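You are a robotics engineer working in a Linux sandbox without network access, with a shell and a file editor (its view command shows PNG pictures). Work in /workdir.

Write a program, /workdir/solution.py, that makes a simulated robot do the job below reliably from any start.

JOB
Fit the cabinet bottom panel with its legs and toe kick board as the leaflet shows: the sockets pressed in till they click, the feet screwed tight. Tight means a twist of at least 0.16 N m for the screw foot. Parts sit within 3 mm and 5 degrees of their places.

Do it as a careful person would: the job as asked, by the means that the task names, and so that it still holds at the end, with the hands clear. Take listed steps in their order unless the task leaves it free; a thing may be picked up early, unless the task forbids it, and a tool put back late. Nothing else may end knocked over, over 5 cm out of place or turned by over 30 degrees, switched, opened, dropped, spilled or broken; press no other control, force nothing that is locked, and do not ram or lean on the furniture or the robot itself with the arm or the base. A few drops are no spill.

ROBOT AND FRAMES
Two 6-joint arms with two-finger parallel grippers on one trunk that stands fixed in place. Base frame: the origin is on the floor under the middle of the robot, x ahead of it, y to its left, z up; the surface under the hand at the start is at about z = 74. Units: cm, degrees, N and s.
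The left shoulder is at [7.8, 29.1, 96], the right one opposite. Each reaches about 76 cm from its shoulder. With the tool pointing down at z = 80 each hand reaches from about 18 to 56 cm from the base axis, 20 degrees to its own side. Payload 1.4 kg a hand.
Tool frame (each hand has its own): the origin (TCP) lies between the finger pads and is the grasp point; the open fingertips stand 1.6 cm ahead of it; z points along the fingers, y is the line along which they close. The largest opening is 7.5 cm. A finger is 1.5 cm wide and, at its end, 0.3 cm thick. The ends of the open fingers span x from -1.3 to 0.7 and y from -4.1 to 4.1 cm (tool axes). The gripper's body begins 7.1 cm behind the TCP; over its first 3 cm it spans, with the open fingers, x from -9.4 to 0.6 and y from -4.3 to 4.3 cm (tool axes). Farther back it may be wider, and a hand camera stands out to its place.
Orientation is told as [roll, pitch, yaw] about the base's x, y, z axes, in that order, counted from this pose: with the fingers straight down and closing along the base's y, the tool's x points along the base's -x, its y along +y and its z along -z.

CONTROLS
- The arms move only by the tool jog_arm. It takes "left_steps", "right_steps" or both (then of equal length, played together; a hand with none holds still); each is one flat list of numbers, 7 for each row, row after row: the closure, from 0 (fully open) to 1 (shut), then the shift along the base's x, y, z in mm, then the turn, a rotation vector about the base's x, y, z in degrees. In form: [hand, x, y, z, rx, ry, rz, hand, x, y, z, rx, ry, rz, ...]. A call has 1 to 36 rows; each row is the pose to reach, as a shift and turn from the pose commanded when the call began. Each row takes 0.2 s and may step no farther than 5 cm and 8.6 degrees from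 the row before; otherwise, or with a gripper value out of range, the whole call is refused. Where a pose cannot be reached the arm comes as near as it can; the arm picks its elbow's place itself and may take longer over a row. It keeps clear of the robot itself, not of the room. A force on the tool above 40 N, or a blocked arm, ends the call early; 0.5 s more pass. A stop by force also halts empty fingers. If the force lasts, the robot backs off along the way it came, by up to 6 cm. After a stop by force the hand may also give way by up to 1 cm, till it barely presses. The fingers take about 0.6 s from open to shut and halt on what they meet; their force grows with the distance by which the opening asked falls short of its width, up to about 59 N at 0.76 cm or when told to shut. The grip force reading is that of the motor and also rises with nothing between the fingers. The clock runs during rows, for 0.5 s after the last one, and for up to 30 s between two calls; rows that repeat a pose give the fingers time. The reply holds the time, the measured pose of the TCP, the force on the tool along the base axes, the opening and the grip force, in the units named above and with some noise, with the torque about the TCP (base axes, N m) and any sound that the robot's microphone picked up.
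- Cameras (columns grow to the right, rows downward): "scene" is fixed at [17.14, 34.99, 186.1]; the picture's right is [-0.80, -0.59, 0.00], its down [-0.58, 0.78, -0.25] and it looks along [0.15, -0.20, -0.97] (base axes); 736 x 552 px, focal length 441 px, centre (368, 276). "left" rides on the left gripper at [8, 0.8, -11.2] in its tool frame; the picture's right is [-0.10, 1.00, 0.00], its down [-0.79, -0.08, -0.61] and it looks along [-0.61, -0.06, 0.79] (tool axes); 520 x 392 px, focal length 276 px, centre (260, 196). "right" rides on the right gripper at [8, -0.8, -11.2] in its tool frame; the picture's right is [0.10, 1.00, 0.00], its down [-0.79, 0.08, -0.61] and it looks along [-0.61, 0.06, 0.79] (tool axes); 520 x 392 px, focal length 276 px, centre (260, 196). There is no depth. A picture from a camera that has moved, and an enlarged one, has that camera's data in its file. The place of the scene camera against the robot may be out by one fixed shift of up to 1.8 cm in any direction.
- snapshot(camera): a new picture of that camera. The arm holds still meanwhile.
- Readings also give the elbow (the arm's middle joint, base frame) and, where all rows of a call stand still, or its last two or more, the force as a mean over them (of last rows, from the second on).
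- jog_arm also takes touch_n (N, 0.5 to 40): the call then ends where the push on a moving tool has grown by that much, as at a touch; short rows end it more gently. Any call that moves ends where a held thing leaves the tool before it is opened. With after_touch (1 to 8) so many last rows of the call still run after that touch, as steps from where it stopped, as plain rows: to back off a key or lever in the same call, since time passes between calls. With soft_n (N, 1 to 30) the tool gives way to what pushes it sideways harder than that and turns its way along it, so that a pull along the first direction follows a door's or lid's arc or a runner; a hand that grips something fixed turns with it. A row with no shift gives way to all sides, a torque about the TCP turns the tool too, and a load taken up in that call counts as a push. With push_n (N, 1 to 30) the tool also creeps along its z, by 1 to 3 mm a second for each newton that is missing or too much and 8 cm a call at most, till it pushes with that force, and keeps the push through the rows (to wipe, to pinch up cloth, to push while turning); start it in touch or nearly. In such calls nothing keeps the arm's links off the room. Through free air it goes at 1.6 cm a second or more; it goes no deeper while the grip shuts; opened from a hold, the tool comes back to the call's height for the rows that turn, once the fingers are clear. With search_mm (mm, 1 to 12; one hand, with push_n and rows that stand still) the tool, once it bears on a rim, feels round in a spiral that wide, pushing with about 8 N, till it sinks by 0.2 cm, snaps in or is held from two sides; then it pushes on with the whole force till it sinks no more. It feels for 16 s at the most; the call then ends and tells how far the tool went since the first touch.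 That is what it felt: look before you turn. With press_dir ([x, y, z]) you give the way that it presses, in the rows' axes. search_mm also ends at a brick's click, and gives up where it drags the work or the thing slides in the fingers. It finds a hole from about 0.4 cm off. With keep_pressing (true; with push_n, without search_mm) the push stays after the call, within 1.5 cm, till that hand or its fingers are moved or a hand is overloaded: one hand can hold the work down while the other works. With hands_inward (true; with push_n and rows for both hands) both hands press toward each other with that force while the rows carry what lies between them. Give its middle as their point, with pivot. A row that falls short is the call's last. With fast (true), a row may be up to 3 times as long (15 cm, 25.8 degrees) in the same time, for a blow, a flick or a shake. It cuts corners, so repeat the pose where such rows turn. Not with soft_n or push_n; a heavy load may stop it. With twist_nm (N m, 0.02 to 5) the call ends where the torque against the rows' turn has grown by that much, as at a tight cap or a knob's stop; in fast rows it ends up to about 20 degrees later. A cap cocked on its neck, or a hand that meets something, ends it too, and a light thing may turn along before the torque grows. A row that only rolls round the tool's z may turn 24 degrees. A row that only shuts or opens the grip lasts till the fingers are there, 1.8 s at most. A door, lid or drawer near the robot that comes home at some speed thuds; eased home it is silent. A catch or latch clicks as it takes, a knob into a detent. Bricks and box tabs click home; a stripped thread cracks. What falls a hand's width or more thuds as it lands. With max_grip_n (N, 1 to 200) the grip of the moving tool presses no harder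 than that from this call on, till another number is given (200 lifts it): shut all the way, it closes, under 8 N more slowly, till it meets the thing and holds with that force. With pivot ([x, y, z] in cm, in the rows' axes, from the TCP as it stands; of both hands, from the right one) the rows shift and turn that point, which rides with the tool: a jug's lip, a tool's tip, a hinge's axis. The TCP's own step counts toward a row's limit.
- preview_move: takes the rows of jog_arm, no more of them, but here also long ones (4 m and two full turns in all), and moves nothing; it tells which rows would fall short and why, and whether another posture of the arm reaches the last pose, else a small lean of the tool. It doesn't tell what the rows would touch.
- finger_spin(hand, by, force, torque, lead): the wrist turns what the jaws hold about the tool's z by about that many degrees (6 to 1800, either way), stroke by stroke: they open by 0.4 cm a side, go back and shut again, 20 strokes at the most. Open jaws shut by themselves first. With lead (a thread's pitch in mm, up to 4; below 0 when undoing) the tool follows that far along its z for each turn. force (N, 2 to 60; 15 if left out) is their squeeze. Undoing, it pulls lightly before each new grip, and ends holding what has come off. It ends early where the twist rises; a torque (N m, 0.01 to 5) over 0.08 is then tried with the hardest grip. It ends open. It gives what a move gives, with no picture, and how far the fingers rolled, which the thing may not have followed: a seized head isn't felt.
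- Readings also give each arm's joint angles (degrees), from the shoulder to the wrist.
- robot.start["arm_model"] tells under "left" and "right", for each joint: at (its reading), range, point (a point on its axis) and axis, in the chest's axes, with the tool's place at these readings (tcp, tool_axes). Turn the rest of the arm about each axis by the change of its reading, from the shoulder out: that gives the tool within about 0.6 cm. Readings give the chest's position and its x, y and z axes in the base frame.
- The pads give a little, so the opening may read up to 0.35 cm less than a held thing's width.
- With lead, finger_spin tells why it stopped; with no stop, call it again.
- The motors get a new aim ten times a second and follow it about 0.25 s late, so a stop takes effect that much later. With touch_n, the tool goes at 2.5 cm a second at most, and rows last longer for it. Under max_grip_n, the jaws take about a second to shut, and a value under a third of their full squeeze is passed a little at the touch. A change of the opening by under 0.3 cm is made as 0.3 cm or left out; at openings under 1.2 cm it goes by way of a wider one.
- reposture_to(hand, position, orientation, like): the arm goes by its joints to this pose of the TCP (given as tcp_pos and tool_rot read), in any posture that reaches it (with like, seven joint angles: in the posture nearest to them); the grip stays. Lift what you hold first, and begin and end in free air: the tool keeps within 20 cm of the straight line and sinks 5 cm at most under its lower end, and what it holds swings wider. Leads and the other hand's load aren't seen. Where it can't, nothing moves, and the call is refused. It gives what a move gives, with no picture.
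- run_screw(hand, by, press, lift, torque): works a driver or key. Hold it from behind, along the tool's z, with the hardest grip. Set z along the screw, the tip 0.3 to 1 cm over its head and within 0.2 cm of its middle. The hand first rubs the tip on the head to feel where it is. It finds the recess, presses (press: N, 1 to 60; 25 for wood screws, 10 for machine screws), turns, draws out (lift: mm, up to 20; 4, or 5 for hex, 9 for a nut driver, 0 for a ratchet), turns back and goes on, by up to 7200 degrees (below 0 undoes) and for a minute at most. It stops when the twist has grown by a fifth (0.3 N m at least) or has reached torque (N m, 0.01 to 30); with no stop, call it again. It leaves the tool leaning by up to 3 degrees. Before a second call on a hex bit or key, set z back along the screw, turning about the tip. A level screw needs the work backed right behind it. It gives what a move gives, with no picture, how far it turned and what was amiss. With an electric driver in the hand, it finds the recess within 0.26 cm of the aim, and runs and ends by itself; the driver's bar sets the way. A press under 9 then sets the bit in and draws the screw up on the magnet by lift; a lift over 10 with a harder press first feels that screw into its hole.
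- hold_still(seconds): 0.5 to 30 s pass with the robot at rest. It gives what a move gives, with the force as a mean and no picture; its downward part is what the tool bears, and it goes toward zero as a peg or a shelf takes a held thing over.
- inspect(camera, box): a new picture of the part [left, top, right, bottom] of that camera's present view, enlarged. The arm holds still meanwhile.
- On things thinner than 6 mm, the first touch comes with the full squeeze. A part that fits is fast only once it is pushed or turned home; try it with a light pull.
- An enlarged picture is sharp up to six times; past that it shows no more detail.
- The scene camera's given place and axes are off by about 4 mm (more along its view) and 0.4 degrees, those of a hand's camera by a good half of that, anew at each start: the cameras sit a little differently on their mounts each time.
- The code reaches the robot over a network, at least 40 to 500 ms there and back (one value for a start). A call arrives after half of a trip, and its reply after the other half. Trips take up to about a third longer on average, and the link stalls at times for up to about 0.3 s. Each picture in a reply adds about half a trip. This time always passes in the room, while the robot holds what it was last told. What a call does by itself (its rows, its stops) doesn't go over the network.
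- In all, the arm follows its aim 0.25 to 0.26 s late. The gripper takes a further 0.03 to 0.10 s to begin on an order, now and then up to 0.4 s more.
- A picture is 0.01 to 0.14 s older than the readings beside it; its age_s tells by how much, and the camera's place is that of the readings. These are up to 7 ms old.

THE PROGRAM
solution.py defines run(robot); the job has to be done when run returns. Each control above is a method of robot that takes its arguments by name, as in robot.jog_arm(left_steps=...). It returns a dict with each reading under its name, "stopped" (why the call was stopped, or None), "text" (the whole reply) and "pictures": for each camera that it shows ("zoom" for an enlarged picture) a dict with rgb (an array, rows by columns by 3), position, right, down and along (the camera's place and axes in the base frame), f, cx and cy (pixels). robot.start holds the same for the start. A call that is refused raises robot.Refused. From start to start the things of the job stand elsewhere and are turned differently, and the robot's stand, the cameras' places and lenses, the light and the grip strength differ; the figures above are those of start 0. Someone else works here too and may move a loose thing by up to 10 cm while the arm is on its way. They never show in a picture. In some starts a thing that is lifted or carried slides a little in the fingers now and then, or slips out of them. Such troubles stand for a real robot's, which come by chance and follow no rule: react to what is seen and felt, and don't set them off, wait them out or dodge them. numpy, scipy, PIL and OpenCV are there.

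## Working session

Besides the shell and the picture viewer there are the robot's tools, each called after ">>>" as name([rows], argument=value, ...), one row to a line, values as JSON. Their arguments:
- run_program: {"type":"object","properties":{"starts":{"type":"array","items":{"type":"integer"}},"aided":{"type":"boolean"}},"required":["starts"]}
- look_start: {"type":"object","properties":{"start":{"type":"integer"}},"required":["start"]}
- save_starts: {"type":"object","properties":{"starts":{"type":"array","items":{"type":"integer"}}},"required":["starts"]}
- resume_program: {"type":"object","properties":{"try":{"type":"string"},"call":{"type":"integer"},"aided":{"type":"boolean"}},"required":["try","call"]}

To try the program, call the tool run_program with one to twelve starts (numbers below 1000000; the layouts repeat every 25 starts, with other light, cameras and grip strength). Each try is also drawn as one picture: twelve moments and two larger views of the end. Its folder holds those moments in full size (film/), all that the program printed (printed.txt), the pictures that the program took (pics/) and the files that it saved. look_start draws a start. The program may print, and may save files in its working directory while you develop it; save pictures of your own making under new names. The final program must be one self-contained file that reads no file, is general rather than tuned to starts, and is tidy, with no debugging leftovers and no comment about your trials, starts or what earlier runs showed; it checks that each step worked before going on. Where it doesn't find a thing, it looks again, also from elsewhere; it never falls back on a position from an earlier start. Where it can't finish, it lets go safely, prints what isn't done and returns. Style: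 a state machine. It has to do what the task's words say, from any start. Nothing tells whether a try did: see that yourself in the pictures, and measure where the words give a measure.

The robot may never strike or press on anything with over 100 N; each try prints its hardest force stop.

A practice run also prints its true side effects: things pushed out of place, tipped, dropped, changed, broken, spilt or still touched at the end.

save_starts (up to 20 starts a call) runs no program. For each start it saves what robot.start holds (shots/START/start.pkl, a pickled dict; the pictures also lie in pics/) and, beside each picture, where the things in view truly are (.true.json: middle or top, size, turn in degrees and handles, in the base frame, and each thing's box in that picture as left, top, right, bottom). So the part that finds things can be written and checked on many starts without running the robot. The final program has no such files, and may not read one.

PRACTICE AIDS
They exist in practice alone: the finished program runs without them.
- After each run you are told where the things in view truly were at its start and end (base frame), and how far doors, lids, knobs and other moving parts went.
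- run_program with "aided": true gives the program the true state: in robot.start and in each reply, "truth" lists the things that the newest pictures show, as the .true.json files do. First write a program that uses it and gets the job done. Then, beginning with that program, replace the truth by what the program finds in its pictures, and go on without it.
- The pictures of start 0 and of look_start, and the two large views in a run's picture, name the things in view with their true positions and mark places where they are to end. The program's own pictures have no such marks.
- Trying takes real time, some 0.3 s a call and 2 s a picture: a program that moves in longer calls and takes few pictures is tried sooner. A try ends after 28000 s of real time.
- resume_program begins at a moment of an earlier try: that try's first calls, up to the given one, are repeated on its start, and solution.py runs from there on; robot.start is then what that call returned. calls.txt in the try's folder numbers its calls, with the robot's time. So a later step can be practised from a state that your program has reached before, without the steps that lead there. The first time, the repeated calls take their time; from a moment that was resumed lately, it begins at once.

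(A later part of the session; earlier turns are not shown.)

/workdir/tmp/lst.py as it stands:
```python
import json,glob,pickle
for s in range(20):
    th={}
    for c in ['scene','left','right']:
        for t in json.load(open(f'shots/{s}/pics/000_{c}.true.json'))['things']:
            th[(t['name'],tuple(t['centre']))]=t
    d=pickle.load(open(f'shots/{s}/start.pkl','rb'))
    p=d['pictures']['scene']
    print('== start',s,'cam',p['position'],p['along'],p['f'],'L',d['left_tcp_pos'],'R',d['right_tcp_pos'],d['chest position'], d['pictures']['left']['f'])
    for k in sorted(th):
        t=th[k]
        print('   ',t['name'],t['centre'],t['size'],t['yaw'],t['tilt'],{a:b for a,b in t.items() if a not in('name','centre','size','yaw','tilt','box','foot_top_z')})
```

View /workdir/tmp/m1.png

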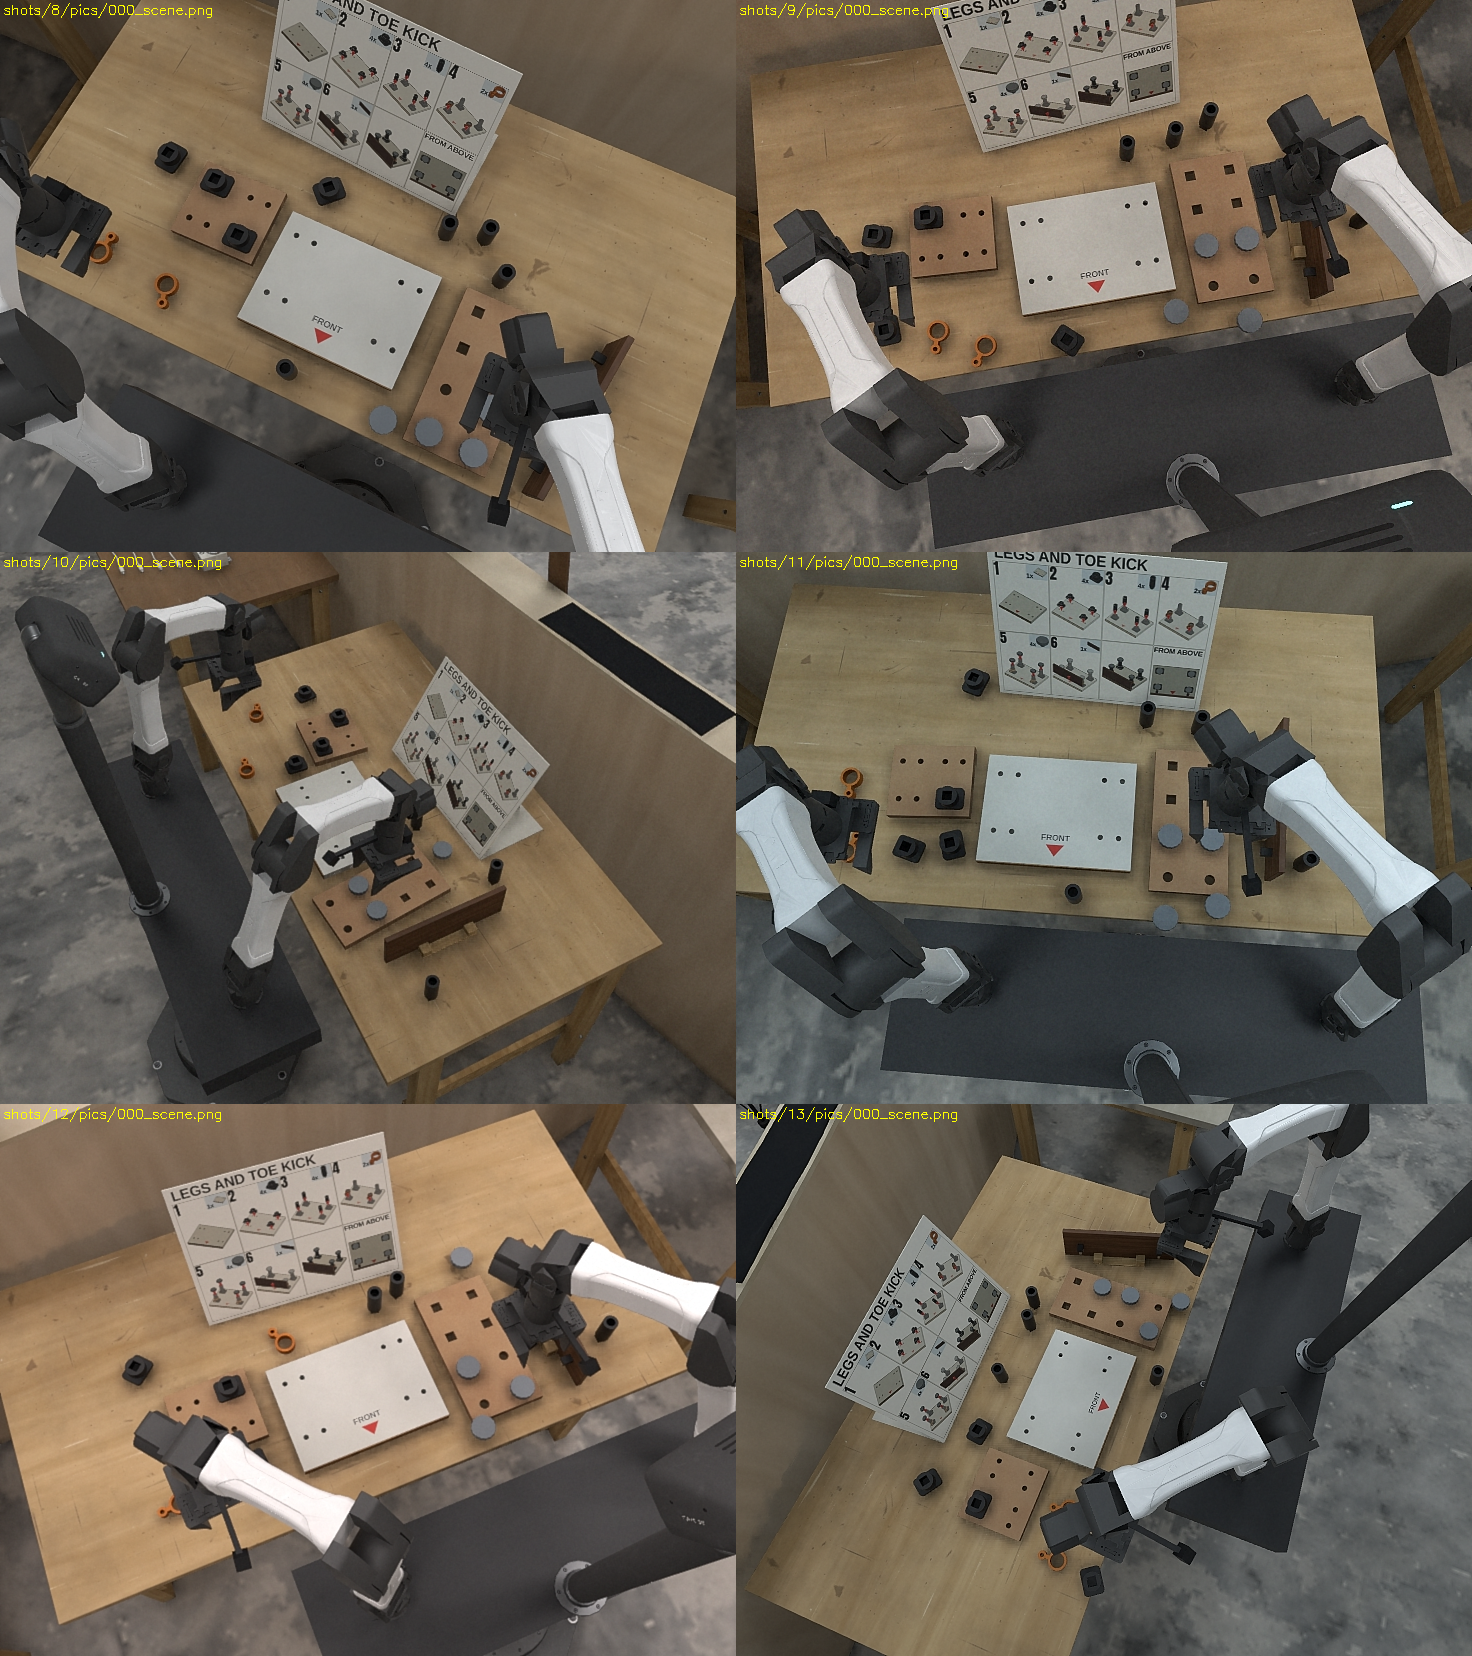

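View /workdir/tmp/m2.png

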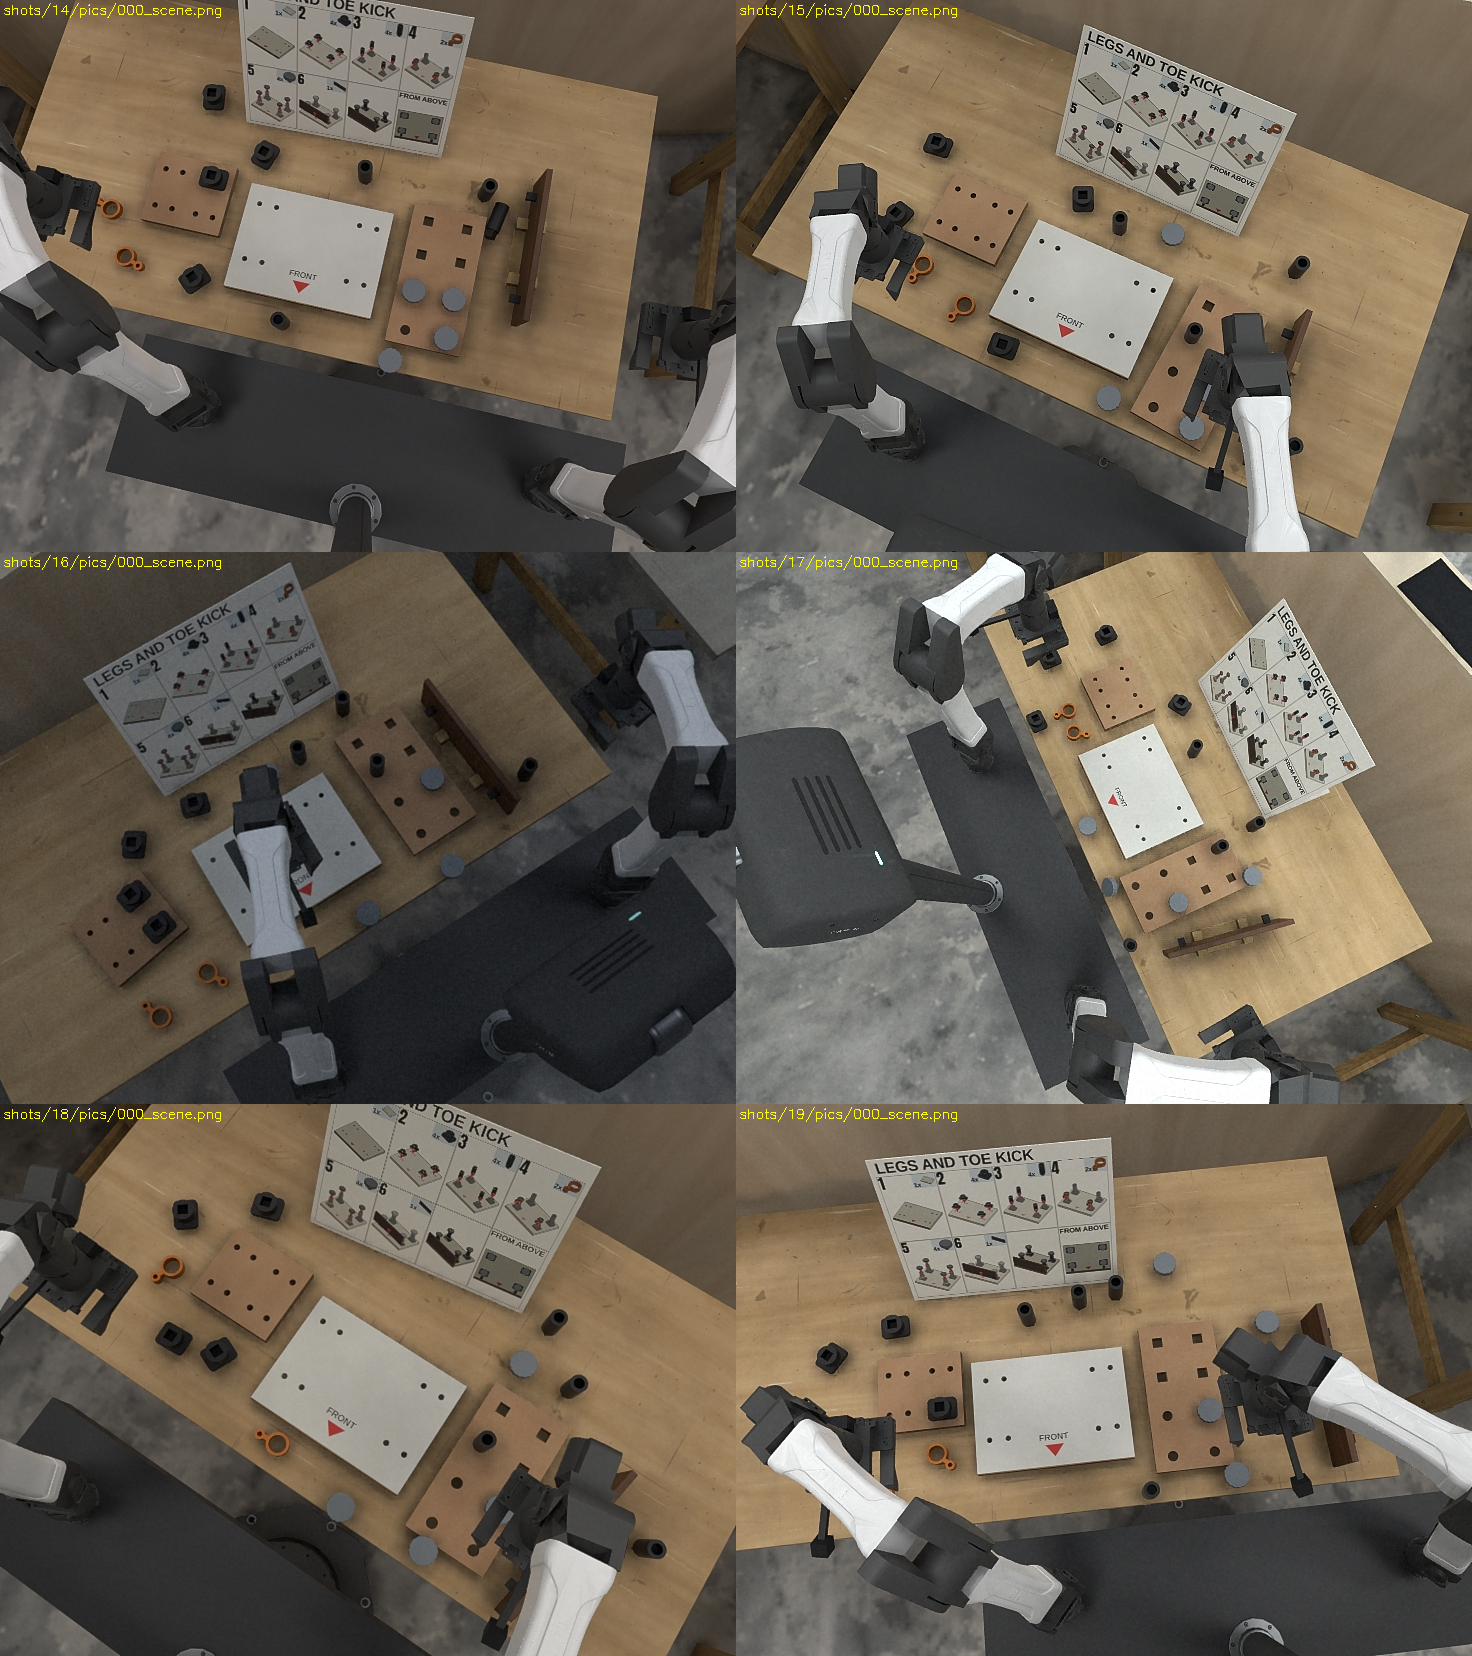

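```bash
cd /workdir; python3 tmp/lst.py | tail -n +230; echo; python3 tmp/lst.py | awk '/==/{s=$3} /^    /{ if ($(NF-1)!=0) print s,$0}'
```

```text
    plinth leg [27.6, 14.2, 77.8] [3.0, 3.0, 7.6] 150.0 0 {}
    plinth leg [62.5, 11.3, 77.8] [3.0, 3.0, 7.6] -123.0 0 {}
    plinth leg [63.1, 26.9, 77.8] [3.0, 3.0, 7.6] -152.0 0 {}
    plinth leg [64.1, 4.9, 77.8] [3.0, 3.0, 7.6] 55.0 0 {}
    screw foot [28.3, -8.4, 75.6] [4.8, 4.8, 3.3] 130.0 0 {}
    screw foot [33.3, 2.8, 75.8] [4.8, 4.8, 3.3] -90.0 0 {}
    screw foot [41.1, -5.2, 75.8] [4.8, 4.8, 3.3] -90.0 0 {}
    screw foot [48.9, -5.1, 75.8] [4.8, 4.8, 3.3] 159.0 0 {}
    toe kick board [48.3, -16.6, 79.4] [30.0, 3.3, 9.6] 17.0 0 {}
== start 14 cam [ 15.38   3.49 190.19] [ 0.1887  0.0431 -0.9811] 587.5 L [28.11, 57.07, 95.98] R [28.75, -42.23, 95.55] [0.0, -0.01, 96.0] 275.8
    kick clip [29.9, 55.0, 74.8] [4.0, 6.4, 1.6] -22.0 0 {}
    kick clip [39.7, 63.1, 74.8] [4.0, 6.4, 1.6] 163.0 0 {}
    leg socket [29.0, 41.0, 75.8] [5.6, 4.4, 3.6] -41.0 0 {}
    leg socket [50.0, 42.7, 76.6] [5.6, 4.4, 3.6] -90.0 0 {}
    leg socket [57.6, 33.9, 75.8] [5.6, 4.4, 3.6] -16.0 0 {}
    leg socket [67.8, 47.8, 75.8] [5.6, 4.4, 3.6] 10.0 0 {}
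    plinth leg [24.3, 21.7, 77.8] [3.0, 3.0, 7.6] 101.0 0 {}
    plinth leg [54.0, -15.6, 75.5] [3.0, 3.0, 7.6] -101.0 90 {}
    plinth leg [57.4, 12.5, 77.8] [3.0, 3.0, 7.6] 74.0 0 {}
    plinth leg [59.0, -12.3, 77.8] [3.0, 3.0, 7.6] 135.0 0 {}
    screw foot [21.8, -0.5, 75.6] [4.8, 4.8, 3.3] 44.0 0 {}
    screw foot [28.3, -10.2, 75.8] [4.8, 4.8, 3.3] -90.0 0 {}
    screw foot [36.1, -10.2, 75.8] [4.8, 4.8, 3.3] -90.0 0 {}
    screw foot [36.1, -2.2, 75.8] [4.8, 4.8, 3.3] -90.0 0 {}
    socket holder [46.0, 47.0, 74.9] [16.5, 15.0, 1.8] -90.0 0 {}
    toe kick board [48.9, -21.7, 79.4] [30.0, 3.3, 9.6] 1.0 0 {}
== start 15 cam [  9.79  -6.78 219.8 ] [ 0.2619  0.1205 -0.9576] 758.3 L [26.8, 45.34, 95.82] R [28.83, -16.73, 100.8] [-0.0, -0.0, 96.0] 275.8
    kick clip [32.6, 35.8, 74.8] [4.0, 6.4, 1.6] -112.0 0 {}
    kick clip [36.5, 47.1, 74.8] [4.0, 6.4, 1.6] -100.0 0 {}
    leg holder [42.3, -11.6, 74.9] [15.0, 29.0, 1.8] -95.0 0 {}
    leg socket [29.5, 24.5, 75.8] [5.6, 4.4, 3.6] -84.0 0 {}
    leg socket [44.7, 56.4, 75.8] [5.6, 4.4, 3.6] 167.0 0 {}
    leg socket [62.1, 56.6, 75.8] [5.6, 4.4, 3.6] -83.0 0 {}
    leg socket [64.0, 23.7, 75.8] [5.6, 4.4, 3.6] 26.0 0 {}
    plinth leg [34.5, -32.3, 77.8] [3.0, 3.0, 7.6] -177.0 0 {}
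    plinth leg [46.5, -7.9, 78.0] [3.0, 3.0, 7.6] -95.0 0 {}
    plinth leg [61.1, 14.2, 77.8] [3.0, 3.0, 7.6] -85.0 0 {}
    plinth leg [67.4, -21.5, 77.8] [3.0, 3.0, 7.6] 17.0 0 {}
    screw foot [28.8, 1.7, 75.6] [4.8, 4.8, 3.3] -159.0 0 {}
    screw foot [30.3, -14.6, 75.8] [4.8, 4.8, 3.3] -95.0 0 {}
    screw foot [38.1, -15.2, 75.8] [4.8, 4.8, 3.3] -95.0 0 {}
    screw foot [64.1, 3.8, 75.6] [4.8, 4.8, 3.3] 135.0 0 {}
    toe kick board [43.3, -25.0, 79.4] [30.0, 3.3, 9.6] 1.0 0 {}
== start 16 cam [  6.18  21.4  217.99] [ 0.2304 -0.1483 -0.9617] 758.3 L [35.35, 17.71, 95.91] R [27.17, -44.95, 95.69] [-0.0, -0.0, 96.01] 275.8
    cabinet bottom panel [44.9, 15.0, 74.9] [30.0, 22.2, 1.8] -90.0 0 {}
    kick clip [32.5, 50.4, 74.8] [4.0, 6.4, 1.6] 113.0 0 {}
    kick clip [32.8, 38.2, 74.8] [4.0, 6.4, 1.6] -62.0 0 {}
    leg socket [45.9, 42.2, 76.6] [5.6, 4.4, 3.6] -80.0 0 {}
    leg socket [53.8, 43.5, 76.6] [5.6, 4.4, 3.6] -80.0 0 {}
    leg socket [63.0, 38.8, 75.8] [5.6, 4.4, 3.6] 146.0 0 {}
    leg socket [63.8, 24.9, 75.8] [5.6, 4.4, 3.6] -106.0 0 {}
    plinth leg [33.8, -33.8, 77.8] [3.0, 3.0, 7.6] 58.0 0 {}
    plinth leg [50.4, -9.4, 78.0] [3.0, 3.0, 7.6] -89.0 0 {}
    plinth leg [61.1, 2.2, 77.8] [3.0, 3.0, 7.6] -163.0 0 {}
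    plinth leg [65.4, -10.8, 77.8] [3.0, 3.0, 7.6] -96.0 0 {}
    screw foot [26.0, -10.8, 75.6] [4.8, 4.8, 3.3] 155.0 0 {}
    screw foot [26.8, 7.6, 75.6] [4.8, 4.8, 3.3] 88.0 0 {}
    screw foot [42.7, -17.5, 75.8] [4.8, 4.8, 3.3] -89.0 0 {}
    screw foot [60.9, 9.6, 75.6] [4.8, 4.8, 3.3] -143.0 0 {}
    toe kick board [43.7, -25.5, 79.4] [30.0, 3.3, 9.6] 2.0 0 {}
== start 17 cam [ 17.1  -15.11 187.68] [ 0.0762  0.1668 -0.983 ] 452.0 L [26.32, 46.08, 95.8] R [25.82, -46.31, 101.11] [-0.03, 0.01, 95.99] 275.8
    kick clip [30.7, 38.1, 74.8] [4.0, 6.4, 1.6] -91.0 0 {}
    kick clip [31.6, 31.0, 74.8] [4.0, 6.4, 1.6] 55.0 0 {}
    leg socket [22.8, 38.5, 75.8] [5.6, 4.4, 3.6] -88.0 0 {}
    leg socket [33.2, 53.8, 75.8] [5.6, 4.4, 3.6] -179.0 0 {}
    leg socket [50.3, 54.2, 75.8] [5.6, 4.4, 3.6] -177.0 0 {}
    leg socket [59.9, 27.0, 75.8] [5.6, 4.4, 3.6] -59.0 0 {}
    plinth leg [21.0, -24.3, 77.8] [3.0, 3.0, 7.6] 119.0 0 {}
    plinth leg [51.0, -12.2, 78.0] [3.0, 3.0, 7.6] -90.0 0 {}
    plinth leg [56.9, 13.2, 77.8] [3.0, 3.0, 7.6] 76.0 0 {}
    plinth leg [61.9, -10.8, 77.8] [3.0, 3.0, 7.6] -95.0 0 {}
    screw foot [23.0, -9.9, 75.6] [4.8, 4.8, 3.3] -93.0 52 {}
    screw foot [23.6, 6.5, 75.6] [4.8, 4.8, 3.3] 112.0 0 {}
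    screw foot [36.1, -20.2, 75.8] [4.8, 4.8, 3.3] -90.0 0 {}
    screw foot [55.5, -22.0, 75.7] [4.8, 4.8, 3.3] 77.0 7 {}
    socket holder [46.0, 37.0, 74.9] [16.5, 15.0, 1.8] -90.0 0 {}
    toe kick board [42.6, -31.1, 79.4] [30.0, 3.3, 9.6] -9.0 0 {}
== start 18 cam [ 26.76 -10.02 187.28] [ 0.173   0.1141 -0.9783] 668.8 L [28.89, 42.74, 95.7] R [33.16, -25.87, 99.76] [-0.01, -0.0, 96.0] 275.8
    kick clip [29.8, 12.8, 74.8] [4.0, 6.4, 1.6] -176.0 0 {}
    kick clip [44.6, 46.3, 74.8] [4.0, 6.4, 1.6] -110.0 0 {}
    leg holder [45.0, -21.2, 74.9] [15.0, 29.0, 1.8] -90.0 0 {}
    leg socket [35.1, 37.4, 75.8] [5.6, 4.4, 3.6] 93.0 0 {}
    leg socket [37.1, 29.2, 75.8] [5.6, 4.4, 3.6] 157.0 0 {}
    leg socket [55.1, 49.8, 75.8] [5.6, 4.4, 3.6] 38.0 0 {}
    leg socket [64.6, 38.2, 75.8] [5.6, 4.4, 3.6] 108.0 0 {}
    plinth leg [48.8, -48.0, 77.8] [3.0, 3.0, 7.6] 84.0 0 {}
    plinth leg [48.9, -17.2, 78.0] [3.0, 3.0, 7.6] -90.0 0 {}
    plinth leg [65.1, -24.9, 77.8] [3.0, 3.0, 7.6] 34.0 0 {}
    plinth leg [73.0, -16.6, 77.8] [3.0, 3.0, 7.6] 50.0 0 {}
    screw foot [27.1, -3.3, 75.6] [4.8, 4.8, 3.3] 121.0 0 {}
    screw foot [28.7, -18.3, 75.6] [4.8, 4.8, 3.3] -71.0 0 {}
    screw foot [41.1, -25.2, 75.8] [4.8, 4.8, 3.3] -90.0 0 {}
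    screw foot [64.4, -16.0, 75.6] [4.8, 4.8, 3.3] 159.0 0 {}
    toe kick board [42.1, -35.1, 79.4] [30.0, 3.3, 9.6] -10.0 0 {}
== start 19 cam [ 16.36  21.97 188.73] [ 0.2407 -0.0258 -0.9702] 597.2 L [25.8, 58.93, 95.91] R [26.99, -3.39, 95.9] [0.0, 0.01, 95.99] 275.8
    board holder [40.0, -11.5, 75.2] [14.0, 6.0, 2.4] -180.0 0 {}
    kick clip [27.8, 64.4, 74.8] [4.0, 6.4, 1.6] -10.0 0 {}
    kick clip [33.0, 51.7, 74.8] [4.0, 6.4, 1.6] -45.0 0 {}
    leg socket [39.2, 70.6, 75.8] [5.6, 4.4, 3.6] -66.0 0 {}
    leg socket [42.2, 50.9, 76.6] [5.6, 4.4, 3.6] -90.0 0 {}
    leg socket [55.2, 72.7, 75.8] [5.6, 4.4, 3.6] 142.0 0 {}
    leg socket [60.2, 59.8, 75.8] [5.6, 4.4, 3.6] 93.0 0 {}
    plinth leg [22.2, 13.1, 77.8] [3.0, 3.0, 7.6] -134.0 0 {}
    plinth leg [58.7, 32.9, 77.8] [3.0, 3.0, 7.6] 94.0 0 {}
    plinth leg [61.3, 22.3, 77.8] [3.0, 3.0, 7.6] 115.0 0 {}
    plinth leg [62.4, 14.9, 77.8] [3.0, 3.0, 7.6] 176.0 0 {}
    screw foot [23.4, -3.4, 75.6] [4.8, 4.8, 3.3] -77.0 0 {}
    screw foot [36.1, -0.2, 75.8] [4.8, 4.8, 3.3] -90.0 0 {}
    screw foot [52.5, -14.2, 75.6] [4.8, 4.8, 3.3] -112.0 0 {}
    screw foot [67.3, 4.3, 75.6] [4.8, 4.8, 3.3] 161.0 0 {}
    toe kick board [38.0, -23.8, 78.8] [30.0, 3.3, 9.6] -179.0 0 {}

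0     plinth leg [61.2, -25.3, 75.5] [3.0, 3.0, 7.6] -103.0 90 {}
0     screw foot [22.8, -8.8, 75.6] [4.8, 4.8, 3.3] 156.0 52 {}
2     plinth leg [70.0, -25.9, 75.5] [3.0, 3.0, 7.6] -95.0 90 {}
2     screw foot [33.4, -13.3, 75.7] [4.8, 4.8, 3.3] -114.0 6 {}
3     plinth leg [48.1, -32.6, 75.9] [3.0, 3.0, 7.6] 42.0 79 {}
3     plinth leg [62.2, -33.4, 75.5] [3.0, 3.0, 7.6] 38.0 90 {}
7     plinth leg [39.6, -25.3, 75.5] [3.0, 3.0, 7.6] 93.0 90 {}
7     plinth leg [59.4, -25.0, 75.5] [3.0, 3.0, 7.6] 45.0 90 {}
7     screw foot [24.3, -12.9, 75.7] [4.8, 4.8, 3.3] -62.0 6 {}
12     plinth leg [44.5, -15.8, 75.5] [3.0, 3.0, 7.6] 106.0 90 {}
14     plinth leg [54.0, -15.6, 75.5] [3.0, 3.0, 7.6] -101.0 90 {}
17     screw foot [23.0, -9.9, 75.6] [4.8, 4.8, 3.3] -93.0 52 {}
17     screw foot [55.5, -22.0, 75.7] [4.8, 4.8, 3.3] 77.0 7 {}
```

```bash
cd /workdir; cat > solution.py <<'E'
import time
def run(robot):
    print([a for a in dir(robot) if not a.startswith('_')])
    t=time.time()
    rows=[]
    for i in range(1,6): rows+=[0,20*i,-40*i,0,0,0,0]
    r=robot.jog_arm(left_steps=rows)
    print(time.time()-t, r['text'], r.keys(), r['pictures'].keys())
    t=time.time()
    r=robot.jog_arm(left_steps=[0,0,0,0,0,0,0]*3)
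    print(time.time()-t, r['text'], r.keys(), r['pictures'].keys())
    t=time.time()
    r=robot.hold_still(seconds=1)
    print(time.time()-t, r['text'], r.keys(), r['pictures'].keys())
    t=time.time()
    r=robot.snapshot(camera='left')
    print(time.time()-t, r['text'], r.keys(), r['pictures'].keys())
    t=time.time()
    r=robot.preview_move(left_steps=[0,400,0,-200,0,0,0])
    print(time.time()-t, r)
    t=time.time()
    r=robot.preview_move(left_steps=[0,100,0,-100,0,0,0])
    print(time.time()-t, r)
    t=time.time()
    r=robot.reposture_to(hand='left',position=[35,15,92],orientation=[0,0,0])
    print(time.time()-t, r['text'], r.keys(), r['pictures'].keys())
    t=time.time()
    r=robot.inspect(camera='left',box=[0,0,520,392])
    print(time.time()-t, r['text'], r.keys(), {k:(v.shape if k=='rgb' else v) for k,v in r['pictures']['zoom'].items()})
    t=time.time()
    r=robot.inspect(camera='left',box=[130,98,390,294])
    print(time.time()-t, r['text'], r.keys(), {k:(v.shape if k=='rgb' else v) for k,v in r['pictures']['zoom'].items()})
    t=time.time()
    r=robot.inspect(camera='left',box=[130,98,230,294])
    print(time.time()-t, r['text'], r.keys(), {k:(v.shape if k=='rgb' else v) for k,v in r['pictures']['zoom'].items()})
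    t=time.time()
    r=robot.jog_arm(left_steps=[1,0,0,0,0,0,0]*3)
    print(time.time()-t, r['text'], r.keys(), r['pictures'].keys())
    import pickle
    pickle.dump(r,open('tmp/r.pkl','wb'))
E
```

```text
(no output)
```

>>> run_program(starts=[1])

```text
start 1: the program crashed; ended at 9 s after 11 calls; force stops 0; side effects: none; picture: runs/004_start1/film.png
truly, at the start (base frame, cm): plinth leg middle [28.5, -19.3, 77.8], turned -179.0 degrees; plinth leg middle [66.7, -11.4, 77.8], turned -33.0 degrees; plinth leg middle [68.7, -26.5, 77.8], turned 138.0 degrees; plinth leg middle [64.3, -1.4, 77.8], turned 92.0 degrees; kick clip middle [36.6, 26.0, 74.8], turned 129.0 degrees; kick clip middle [56.1, 44.5, 74.8], turned -174.0 degrees; toe kick board middle [48.0, -37.5, 79.4], turned -15.0 degrees; leg socket middle [64.7, 37.1, 75.8], turned 55.0 degrees; screw foot middle [28.7, -4.3, 75.6], turned 25.0 degrees; leg socket middle [32.4, 34.4, 75.8], turned -25.0 degrees; screw foot middle [28.7, 3.1, 75.6], turned -178.0 degrees; leg socket middle [43.1, 43.7, 75.8], turned -96.0 degrees; screw foot middle [41.1, -17.2, 75.8], turned -90.0 degrees; leg socket middle [53.6, 26.0, 76.6], turned -91.0 degrees; screw foot middle [41.1, -25.2, 75.8], turned -90.0 degrees; leg holder middle [45.0, -21.2, 74.9], turned -90.0 degrees
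truly, at the end (base frame, cm): plinth leg middle [28.5, -19.3, 77.8], turned -179.0 degrees; plinth leg middle [66.7, -11.4, 77.8], turned -33.0 degrees; plinth leg middle [68.7, -26.5, 77.8], turned 138.0 degrees; plinth leg middle [64.3, -1.4, 77.8], turned 92.0 degrees; kick clip middle [36.6, 26.0, 74.8], turned 129.0 degrees; kick clip middle [56.1, 44.5, 74.8], turned -174.0 degrees; toe kick board middle [48.0, -37.5, 79.4], turned -15.0 degrees; leg socket middle [64.7, 37.1, 75.8], turned 55.0 degrees; screw foot middle [28.7, -4.3, 75.6], turned 25.0 degrees; leg socket middle [32.4, 34.4, 75.8], turned -25.0 degrees; screw foot middle [28.7, 3.1, 75.6], turned -178.0 degrees; leg socket middle [43.1, 43.7, 75.8], turned -96.0 degrees; screw foot middle [41.1, -17.2, 75.8], turned -90.0 degrees; leg socket middle [53.6, 26.0, 76.6], turned -91.0 degrees; screw foot middle [41.1, -25.2, 75.8], turned -90.0 degrees; cabinet bottom panel middle [44.9, 5.0, 74.9], turned -90.0 degrees
s an f, cx and cy of its own', 'pictures']) {'position': array([ 27.06,  15.72, 103.05]), 'right': array([9.580e-02, 9.954e-01, 5.000e-04]), 'down': array([ 0.7889, -0.0762,  0.6097]), 'along': array([ 0.6069, -0.058 , -0.7926]), 'f': 551.5, 'cx': 260.0, 'cy': 196.0, 'age_s': 0.026, 'rgb': (392, 520, 3)}
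0.6578876972198486 2.00 times; it has an f, cx and cy of its own dict_keys(['stopped', 'text', '2.00 times; it has an f, cx and cy of its own', 'pictures']) {'position': array([ 27.06,  15.72, 103.05]), 'right': array([9.580e-02, 9.954e-01, 5.000e-04]), 'down': array([ 0.7889, -0.0762,  0.6097]), 'along': array([ 0.6069, -0.058 , -0.7926]), 'f': 551.5, 'cx': 420.0, 'cy': 196.0, 'age_s': 0.035, 'rgb': (392, 520, 3)}
1.3536696434020996 time_s: 9.3
left_tcp_pos: [34.99, 14.98, 91.87]
left_tool_rot: [0.2, 0.2, -0.1]
left_contact_force: [0.5, -1.0, 0.0]
left_mean force: [-0.35, 0.12, -0.44]
left_wrist_torque: [-0.02, -0.01, 0.03]
left_grip_width: 0.0
left_grip_force: 38.4
left_joint angles: [24.2, 22.0, 0.0, 92.2, 66.0, 90.0, 24.1]
left_elbow: [16.9, 25.09, 120.5]
right_tcp_pos: [33.83, -20.19, 95.9]
right_tool_rot: [0.2, 0.3, 0.0]
right_contact_force: [0.3, 0.3, 0.3]
right_mean force: [-0.43, -0.12, -0.27]
right_wrist_torque: [0.04, 0.02, 0.02]
right_grip_width: 7.5
right_grip_force: 0.1
right_joint angles: [16.8, 14.5, 0.0, 93.0, 72.7, 89.7, 16.8]
right_elbow: [14.3, -27.51, 121.6]
left joints allow a turn about the tool's z of: [150.0, -90.0]
chest position: [0.01, -0.01, 96.0]
chest axes: [[1.0, 0.0, 0.0], [0.0, 1.0, 0.0], [0.0, 0.0, 1.0]] dict_keys(['stopped', 'text', 'time_s', 'left_tcp_pos', 'left_tool_rot', 'left_contact_force', 'left_mean force', 'left_wrist_torque', 'left_grip_width', 'left_grip_force', 'left_joint angles', 'left_elbow', 'right_tcp_pos', 'right_tool_rot', 'right_contact_force', 'right_mean force', 'right_wrist_torque', 'right_grip_width', 'right_grip_force', 'right_joint angles', 'right_elbow', "left joints allow a turn about the tool's z of", 'chest position', 'chest axes', 'pictures']) dict_keys([])
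Traceback (most recent call last):
  File "solution.py", line 40, in run
    pickle.dump(r,open('tmp/r.pkl','wb'))
                  ~~~~^^^^^^^^^^^^^^^^^^
FileNotFoundError: [Errno 2] No such file or directory: 'tmp/r.pkl'
```

```bash
cd /workdir; ls runs; ls -R runs/004*; cat runs/004*/calls.txt
```

```text
002_start1
003_start1
004_start1
runs/004_start1:
calls.txt
film
film.png
pics
printed.txt
solution.py

runs/004_start1/film:
00_0s.png
01_0s.png
02_0s.png
03_5s.png
04_5s.png
05_5s.png
06_5s.png
07_5s.png
08_5s.png
09_9s.png
10_9s.png
11_9s.png

runs/004_start1/pics:
000_left.json
000_left.png
000_right.json
000_right.png
000_scene.json
000_scene.png
004_left.json
004_left.png
009_zoom.json
009_zoom.png
010_zoom.json
010_zoom.png
011_zoom.json
011_zoom.png
1 1.7 s jog_arm
2 3.0 s jog_arm
3 4.7 s hold_still
4 5.0 s snapshot
5 5.3 s preview_move
6 5.5 s preview_move
7 6.6 s reposture_to
8 6.8 s inspect
9 7.1 s inspect
10 7.5 s inspect
11 9.3 s jog_arm
```

```bash
cd /workdir; cut -c1-900 runs/004*/printed.txt | grep -v '^right_\|^chest\|elbow' | head -120
```

```text
['Refused', 'start']
1.43216872215271 time_s: 1.7
left_tcp_pos: [38.19, 23.12, 95.46]
left_tool_rot: [0.3, 0.0, 0.0]
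left_contact_force: [-3.6, 1.8, -2.1]
left_wrist_torque: [-0.05, -0.02, -0.04]
left_grip_width: 7.5
left_grip_force: 0.1
left_joint angles: [10.8, 22.2, 0.0, 83.7, 74.1, 90.3, 10.8]
left joints allow a turn about the tool's z of: [130.0, -110.0]
0.9128947257995605 time_s: 3.0
left_tcp_pos: [38.2, 23.07, 95.46]
left_tool_rot: [0.2, -0.1, -0.1]
left_contact_force: [-2.7, 0.3, -0.7]
left_mean force: [-1.64, 0.43, -0.77]
left_wrist_torque: [-0.02, 0.0, 0.0]
left_grip_width: 7.5
left_grip_force: 0.1
left_joint angles: [10.8, 22.2, 0.0, 83.7, 74.0, 90.2, 10.7]
left joints allow a turn about the tool's z of: [130.0, -110.0]
1.374335527420044 time_s: 4.7
left_tcp_pos: [38.2, 23.07, 95.47]
left_tool_rot: [0.2, -0.1, -0.1]
left_contact_force: [-1.7, -0.1, -0.6]
left_mean force: [-1.63, 0.22, -0.57]
left_wrist_torque: [-0.04, -0.03, 0.02]
left_grip_width: 7.5
left_grip_force: 0.1
left_joint angles: [10.8, 22.2, 0.0, 83.7, 74.0, 90.2, 10.7]
1.1072611808776855 taken dict_keys(['stopped', 'text', 'taken', 'pictures']) dict_keys(['left'])
0.46960878372192383 {'stopped': None, 'text': 'left hand would fall short: row 1 (row 1: joint 4 at its end (1 is at the shoulder); short by 29.8 cm and 0.0 degrees; no clear posture reaches the last pose from here)', 'left hand would fall short': 'row 1 (row 1: joint 4 at its end (1 is at the shoulder); short by 29.8 cm and 0.0 degrees; no clear posture reaches the last pose from here)', 'pictures': {}}
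0.7185764312744141 {'stopped': None, 'text': 'every row is in reach', 'every row is in reach': '', 'pictures': {}}
1.016404390335083 time_s: 6.6
left_tcp_pos: [35.03, 15.02, 91.88]
left_tool_rot: [-0.1, 0.2, 0.1]
left_contact_force: [3.8, -0.8, 0.6]
left_wrist_torque: [0.01, -0.03, -0.05]
left_grip_width: 7.5
left_grip_force: 0.0
left_joint angles: [24.1, 22.1, 0.0, 92.1, 66.0, 89.9, 24.2]
0.8383839130401611 1.00 times; it has an f, cx and cy of its own dict_keys(['stopped', 'text', '1.00 times; it has an f, cx and cy of its own', 'pictures']) {'position': array([ 27.07,  15.71, 103.04]), 'right': array([9.570e-02, 9.954e-01, 4.000e-04]), 'down': array([ 0.7889, -0.0761,  0.6097]), 'along': array([ 0.6069, -0.058 , -0.7927]), 'f': 275.8, 'cx': 260.0, 'cy': 196.0, 'age_s': 0.04, 'rgb': (392, 520, 3)}
0.7979521751403809 2.00 times; it has an f, cx and cy of its own dict_keys(['stopped', 'text', '2.00 times; it has an f, cx and cy of its own', 'pictures']) {'position': array([ 27.06,  15.72, 103.05]), 'right': array([9.580e-02, 9.954e-01, 5.000e-04]), 'down': array([ 0.7889, -0.0762,  0.6097]), 'along': array([ 0.6069, -0.058 , -0.7926]), 'f': 551.5, 'cx': 260.0, 'cy': 196.0, 'age_s': 0.026, 'rgb': (392, 520, 3)}
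0.6578876972198486 2.00 times; it has an f, cx and cy of its own dict_keys(['stopped', 'text', '2.00 times; it has an f, cx and cy of its own', 'pictures']) {'position': array([ 27.06,  15.72, 103.05]), 'right': array([9.580e-02, 9.954e-01, 5.000e-04]), 'down': array([ 0.7889, -0.0762,  0.6097]), 'along': array([ 0.6069, -0.058 , -0.7926]), 'f': 551.5, 'cx': 420.0, 'cy': 196.0, 'age_s': 0.035, 'rgb': (392, 520, 3)}
1.3536696434020996 time_s: 9.3
left_tcp_pos: [34.99, 14.98, 91.87]
left_tool_rot: [0.2, 0.2, -0.1]
left_contact_force: [0.5, -1.0, 0.0]
left_mean force: [-0.35, 0.12, -0.44]
left_wrist_torque: [-0.02, -0.01, 0.03]
left_grip_width: 0.0
left_grip_force: 38.4
left_joint angles: [24.2, 22.0, 0.0, 92.2, 66.0, 90.0, 24.1]
left joints allow a turn about the tool's z of: [150.0, -90.0]
Traceback (most recent call last):
  File "solution.py", line 40, in run
    pickle.dump(r,open('tmp/r.pkl','wb'))
                  ~~~~^^^^^^^^^^^^^^^^^^
FileNotFoundError: [Errno 2] No such file or directory: 'tmp/r.pkl'
```

View /workdir/runs/004_start1/film.png

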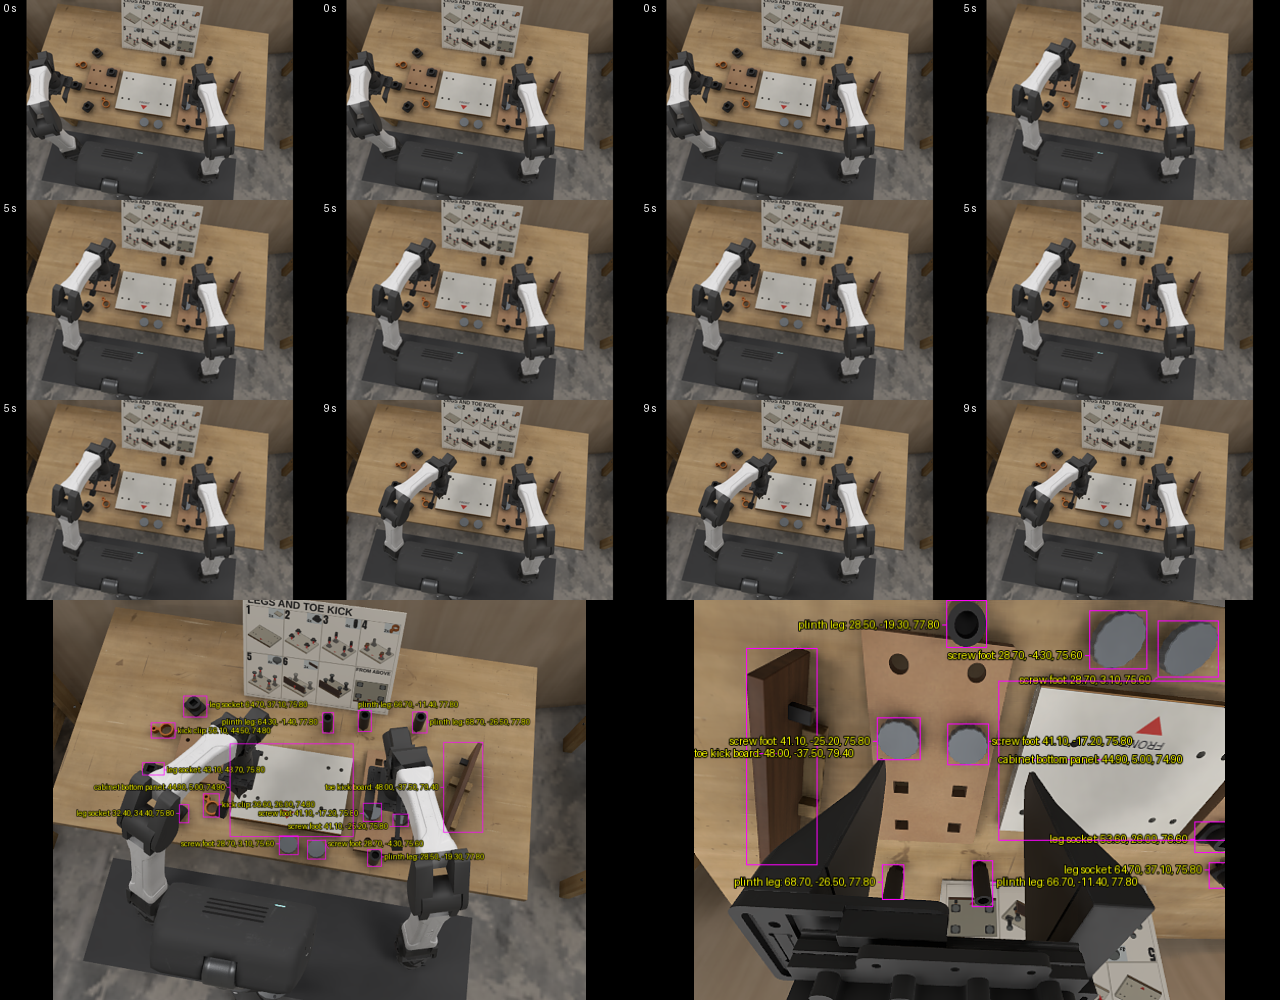

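```bash
cd /workdir; mkdir -p dev; cat > dev/kin0.py <<'E'
import pickle,numpy as np
from scipy.spatial.transform import Rotation as Rot
np.set_printoptions(precision=3,suppress=True,linewidth=150)
def fk(m,q):
    R=np.eye(3);t=np.zeros(3);pts=[];axs=[]
    for a,p,ax,qq in zip(m['at'],m['point'],m['axis'],q):
        ax=np.array(ax);p=np.array(p)
        pts.append(R@p+t);axs.append(R@ax)
        if not ax.any(): continue
        Ri=Rot.from_rotvec(ax/np.linalg.norm(ax)*np.radians(qq-a)).as_matrix()
        t=t+R@(p-Ri@p);R=R@Ri
    return R@np.array(m['tcp'])+t,R@np.array(m['tool_axes']).T,np.array(pts),np.array(axs)
for s in [0,1,5,7,12]:
    d=pickle.load(open(f'shots/{s}/start.pkl','rb'))
    for h in ['left','right']:
        m=d['arm_model'][h]
        p,R,pts,axs=fk(m,[0,0,0,90,90,90,0])
        print(s,h,p,R.ravel()); 
        if s<2: print(np.c_[pts,axs])
        
E
python3 dev/kin0.py
```

```text
0 left [28.098 30.002  8.37 ] [-1. -0. -0. -0.  1.  0.  0.  0. -1.]
[[ 6.    30.    -4.09   0.     0.    -1.   ]
 [ 7.999 29.998  0.    -0.     1.     0.   ]
 [ 7.999 29.998  0.     0.     0.     0.   ]
 [ 8.002 29.995 26.404 -0.     1.    -0.   ]
 [32.5   29.999 32.403 -0.     1.     0.   ]
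 [36.448 29.998 24.997  1.     0.     0.   ]
 [32.498 29.997 21.473  0.    -0.     1.   ]]
0 right [ 28.104 -30.      8.37 ] [-1.  0. -0. -0.  1.  0.  0.  0. -1.]
[[  6.    -30.     -4.09    0.      0.      1.   ]
 [  7.995 -29.996   0.      0.      1.      0.   ]
 [  7.995 -29.996   0.      0.      0.      0.   ]
 [  8.003 -29.999  26.398   0.      1.      0.   ]
 [ 32.505 -29.999  32.397   0.      1.      0.   ]
 [ 36.449 -30.005  25.004  -1.      0.     -0.   ]
 [ 32.499 -30.001  21.476  -0.      0.     -1.   ]]
1 left [28.104 29.998  8.369] [-1. -0. -0. -0.  1. -0.  0. -0. -1.]
[[ 6.    30.    -4.09   0.     0.    -1.   ]
 [ 8.004 29.999  0.    -0.     1.     0.   ]
 [ 8.004 29.999  0.     0.     0.     0.   ]
 [ 8.002 29.994 26.404 -0.     1.    -0.   ]
 [32.504 29.996 32.397 -0.     1.     0.   ]
 [36.45  29.999 25.001  1.     0.    -0.   ]
 [32.504 29.999 21.467  0.     0.     1.   ]]
1 right [ 28.103 -29.995   8.367] [-1.  0. -0. -0.  1.  0.  0.  0. -1.]
[[  6.    -30.     -4.09    0.      0.      1.   ]
 [  7.996 -29.997   0.      0.      1.      0.   ]
 [  7.996 -29.997   0.      0.      0.      0.   ]
 [  8.003 -29.995  26.397   0.      1.      0.   ]
 [ 32.495 -30.002  32.402   0.      1.      0.   ]
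 [ 36.444 -30.005  24.999  -1.      0.      0.   ]
 [ 32.498 -29.996  21.472  -0.      0.     -1.   ]]
5 left [28.107 29.997  8.375] [-1. -0. -0.  0.  1. -0.  0. -0. -1.]
5 right [ 28.098 -30.003   8.37 ] [-1. -0. -0. -0.  1.  0.  0.  0. -1.]
7 left [28.106 29.998  8.37 ] [-1. -0.  0. -0.  1.  0. -0.  0. -1.]
7 right [ 28.094 -30.005   8.374] [-1.  0. -0.  0.  1. -0. -0. -0. -1.]
12 left [28.095 29.999  8.367] [-1.  0. -0.  0.  1. -0. -0.  0. -1.]
12 right [ 28.098 -30.003   8.378] [-1.  0.  0.  0.  1.  0. -0.  0. -1.]
```

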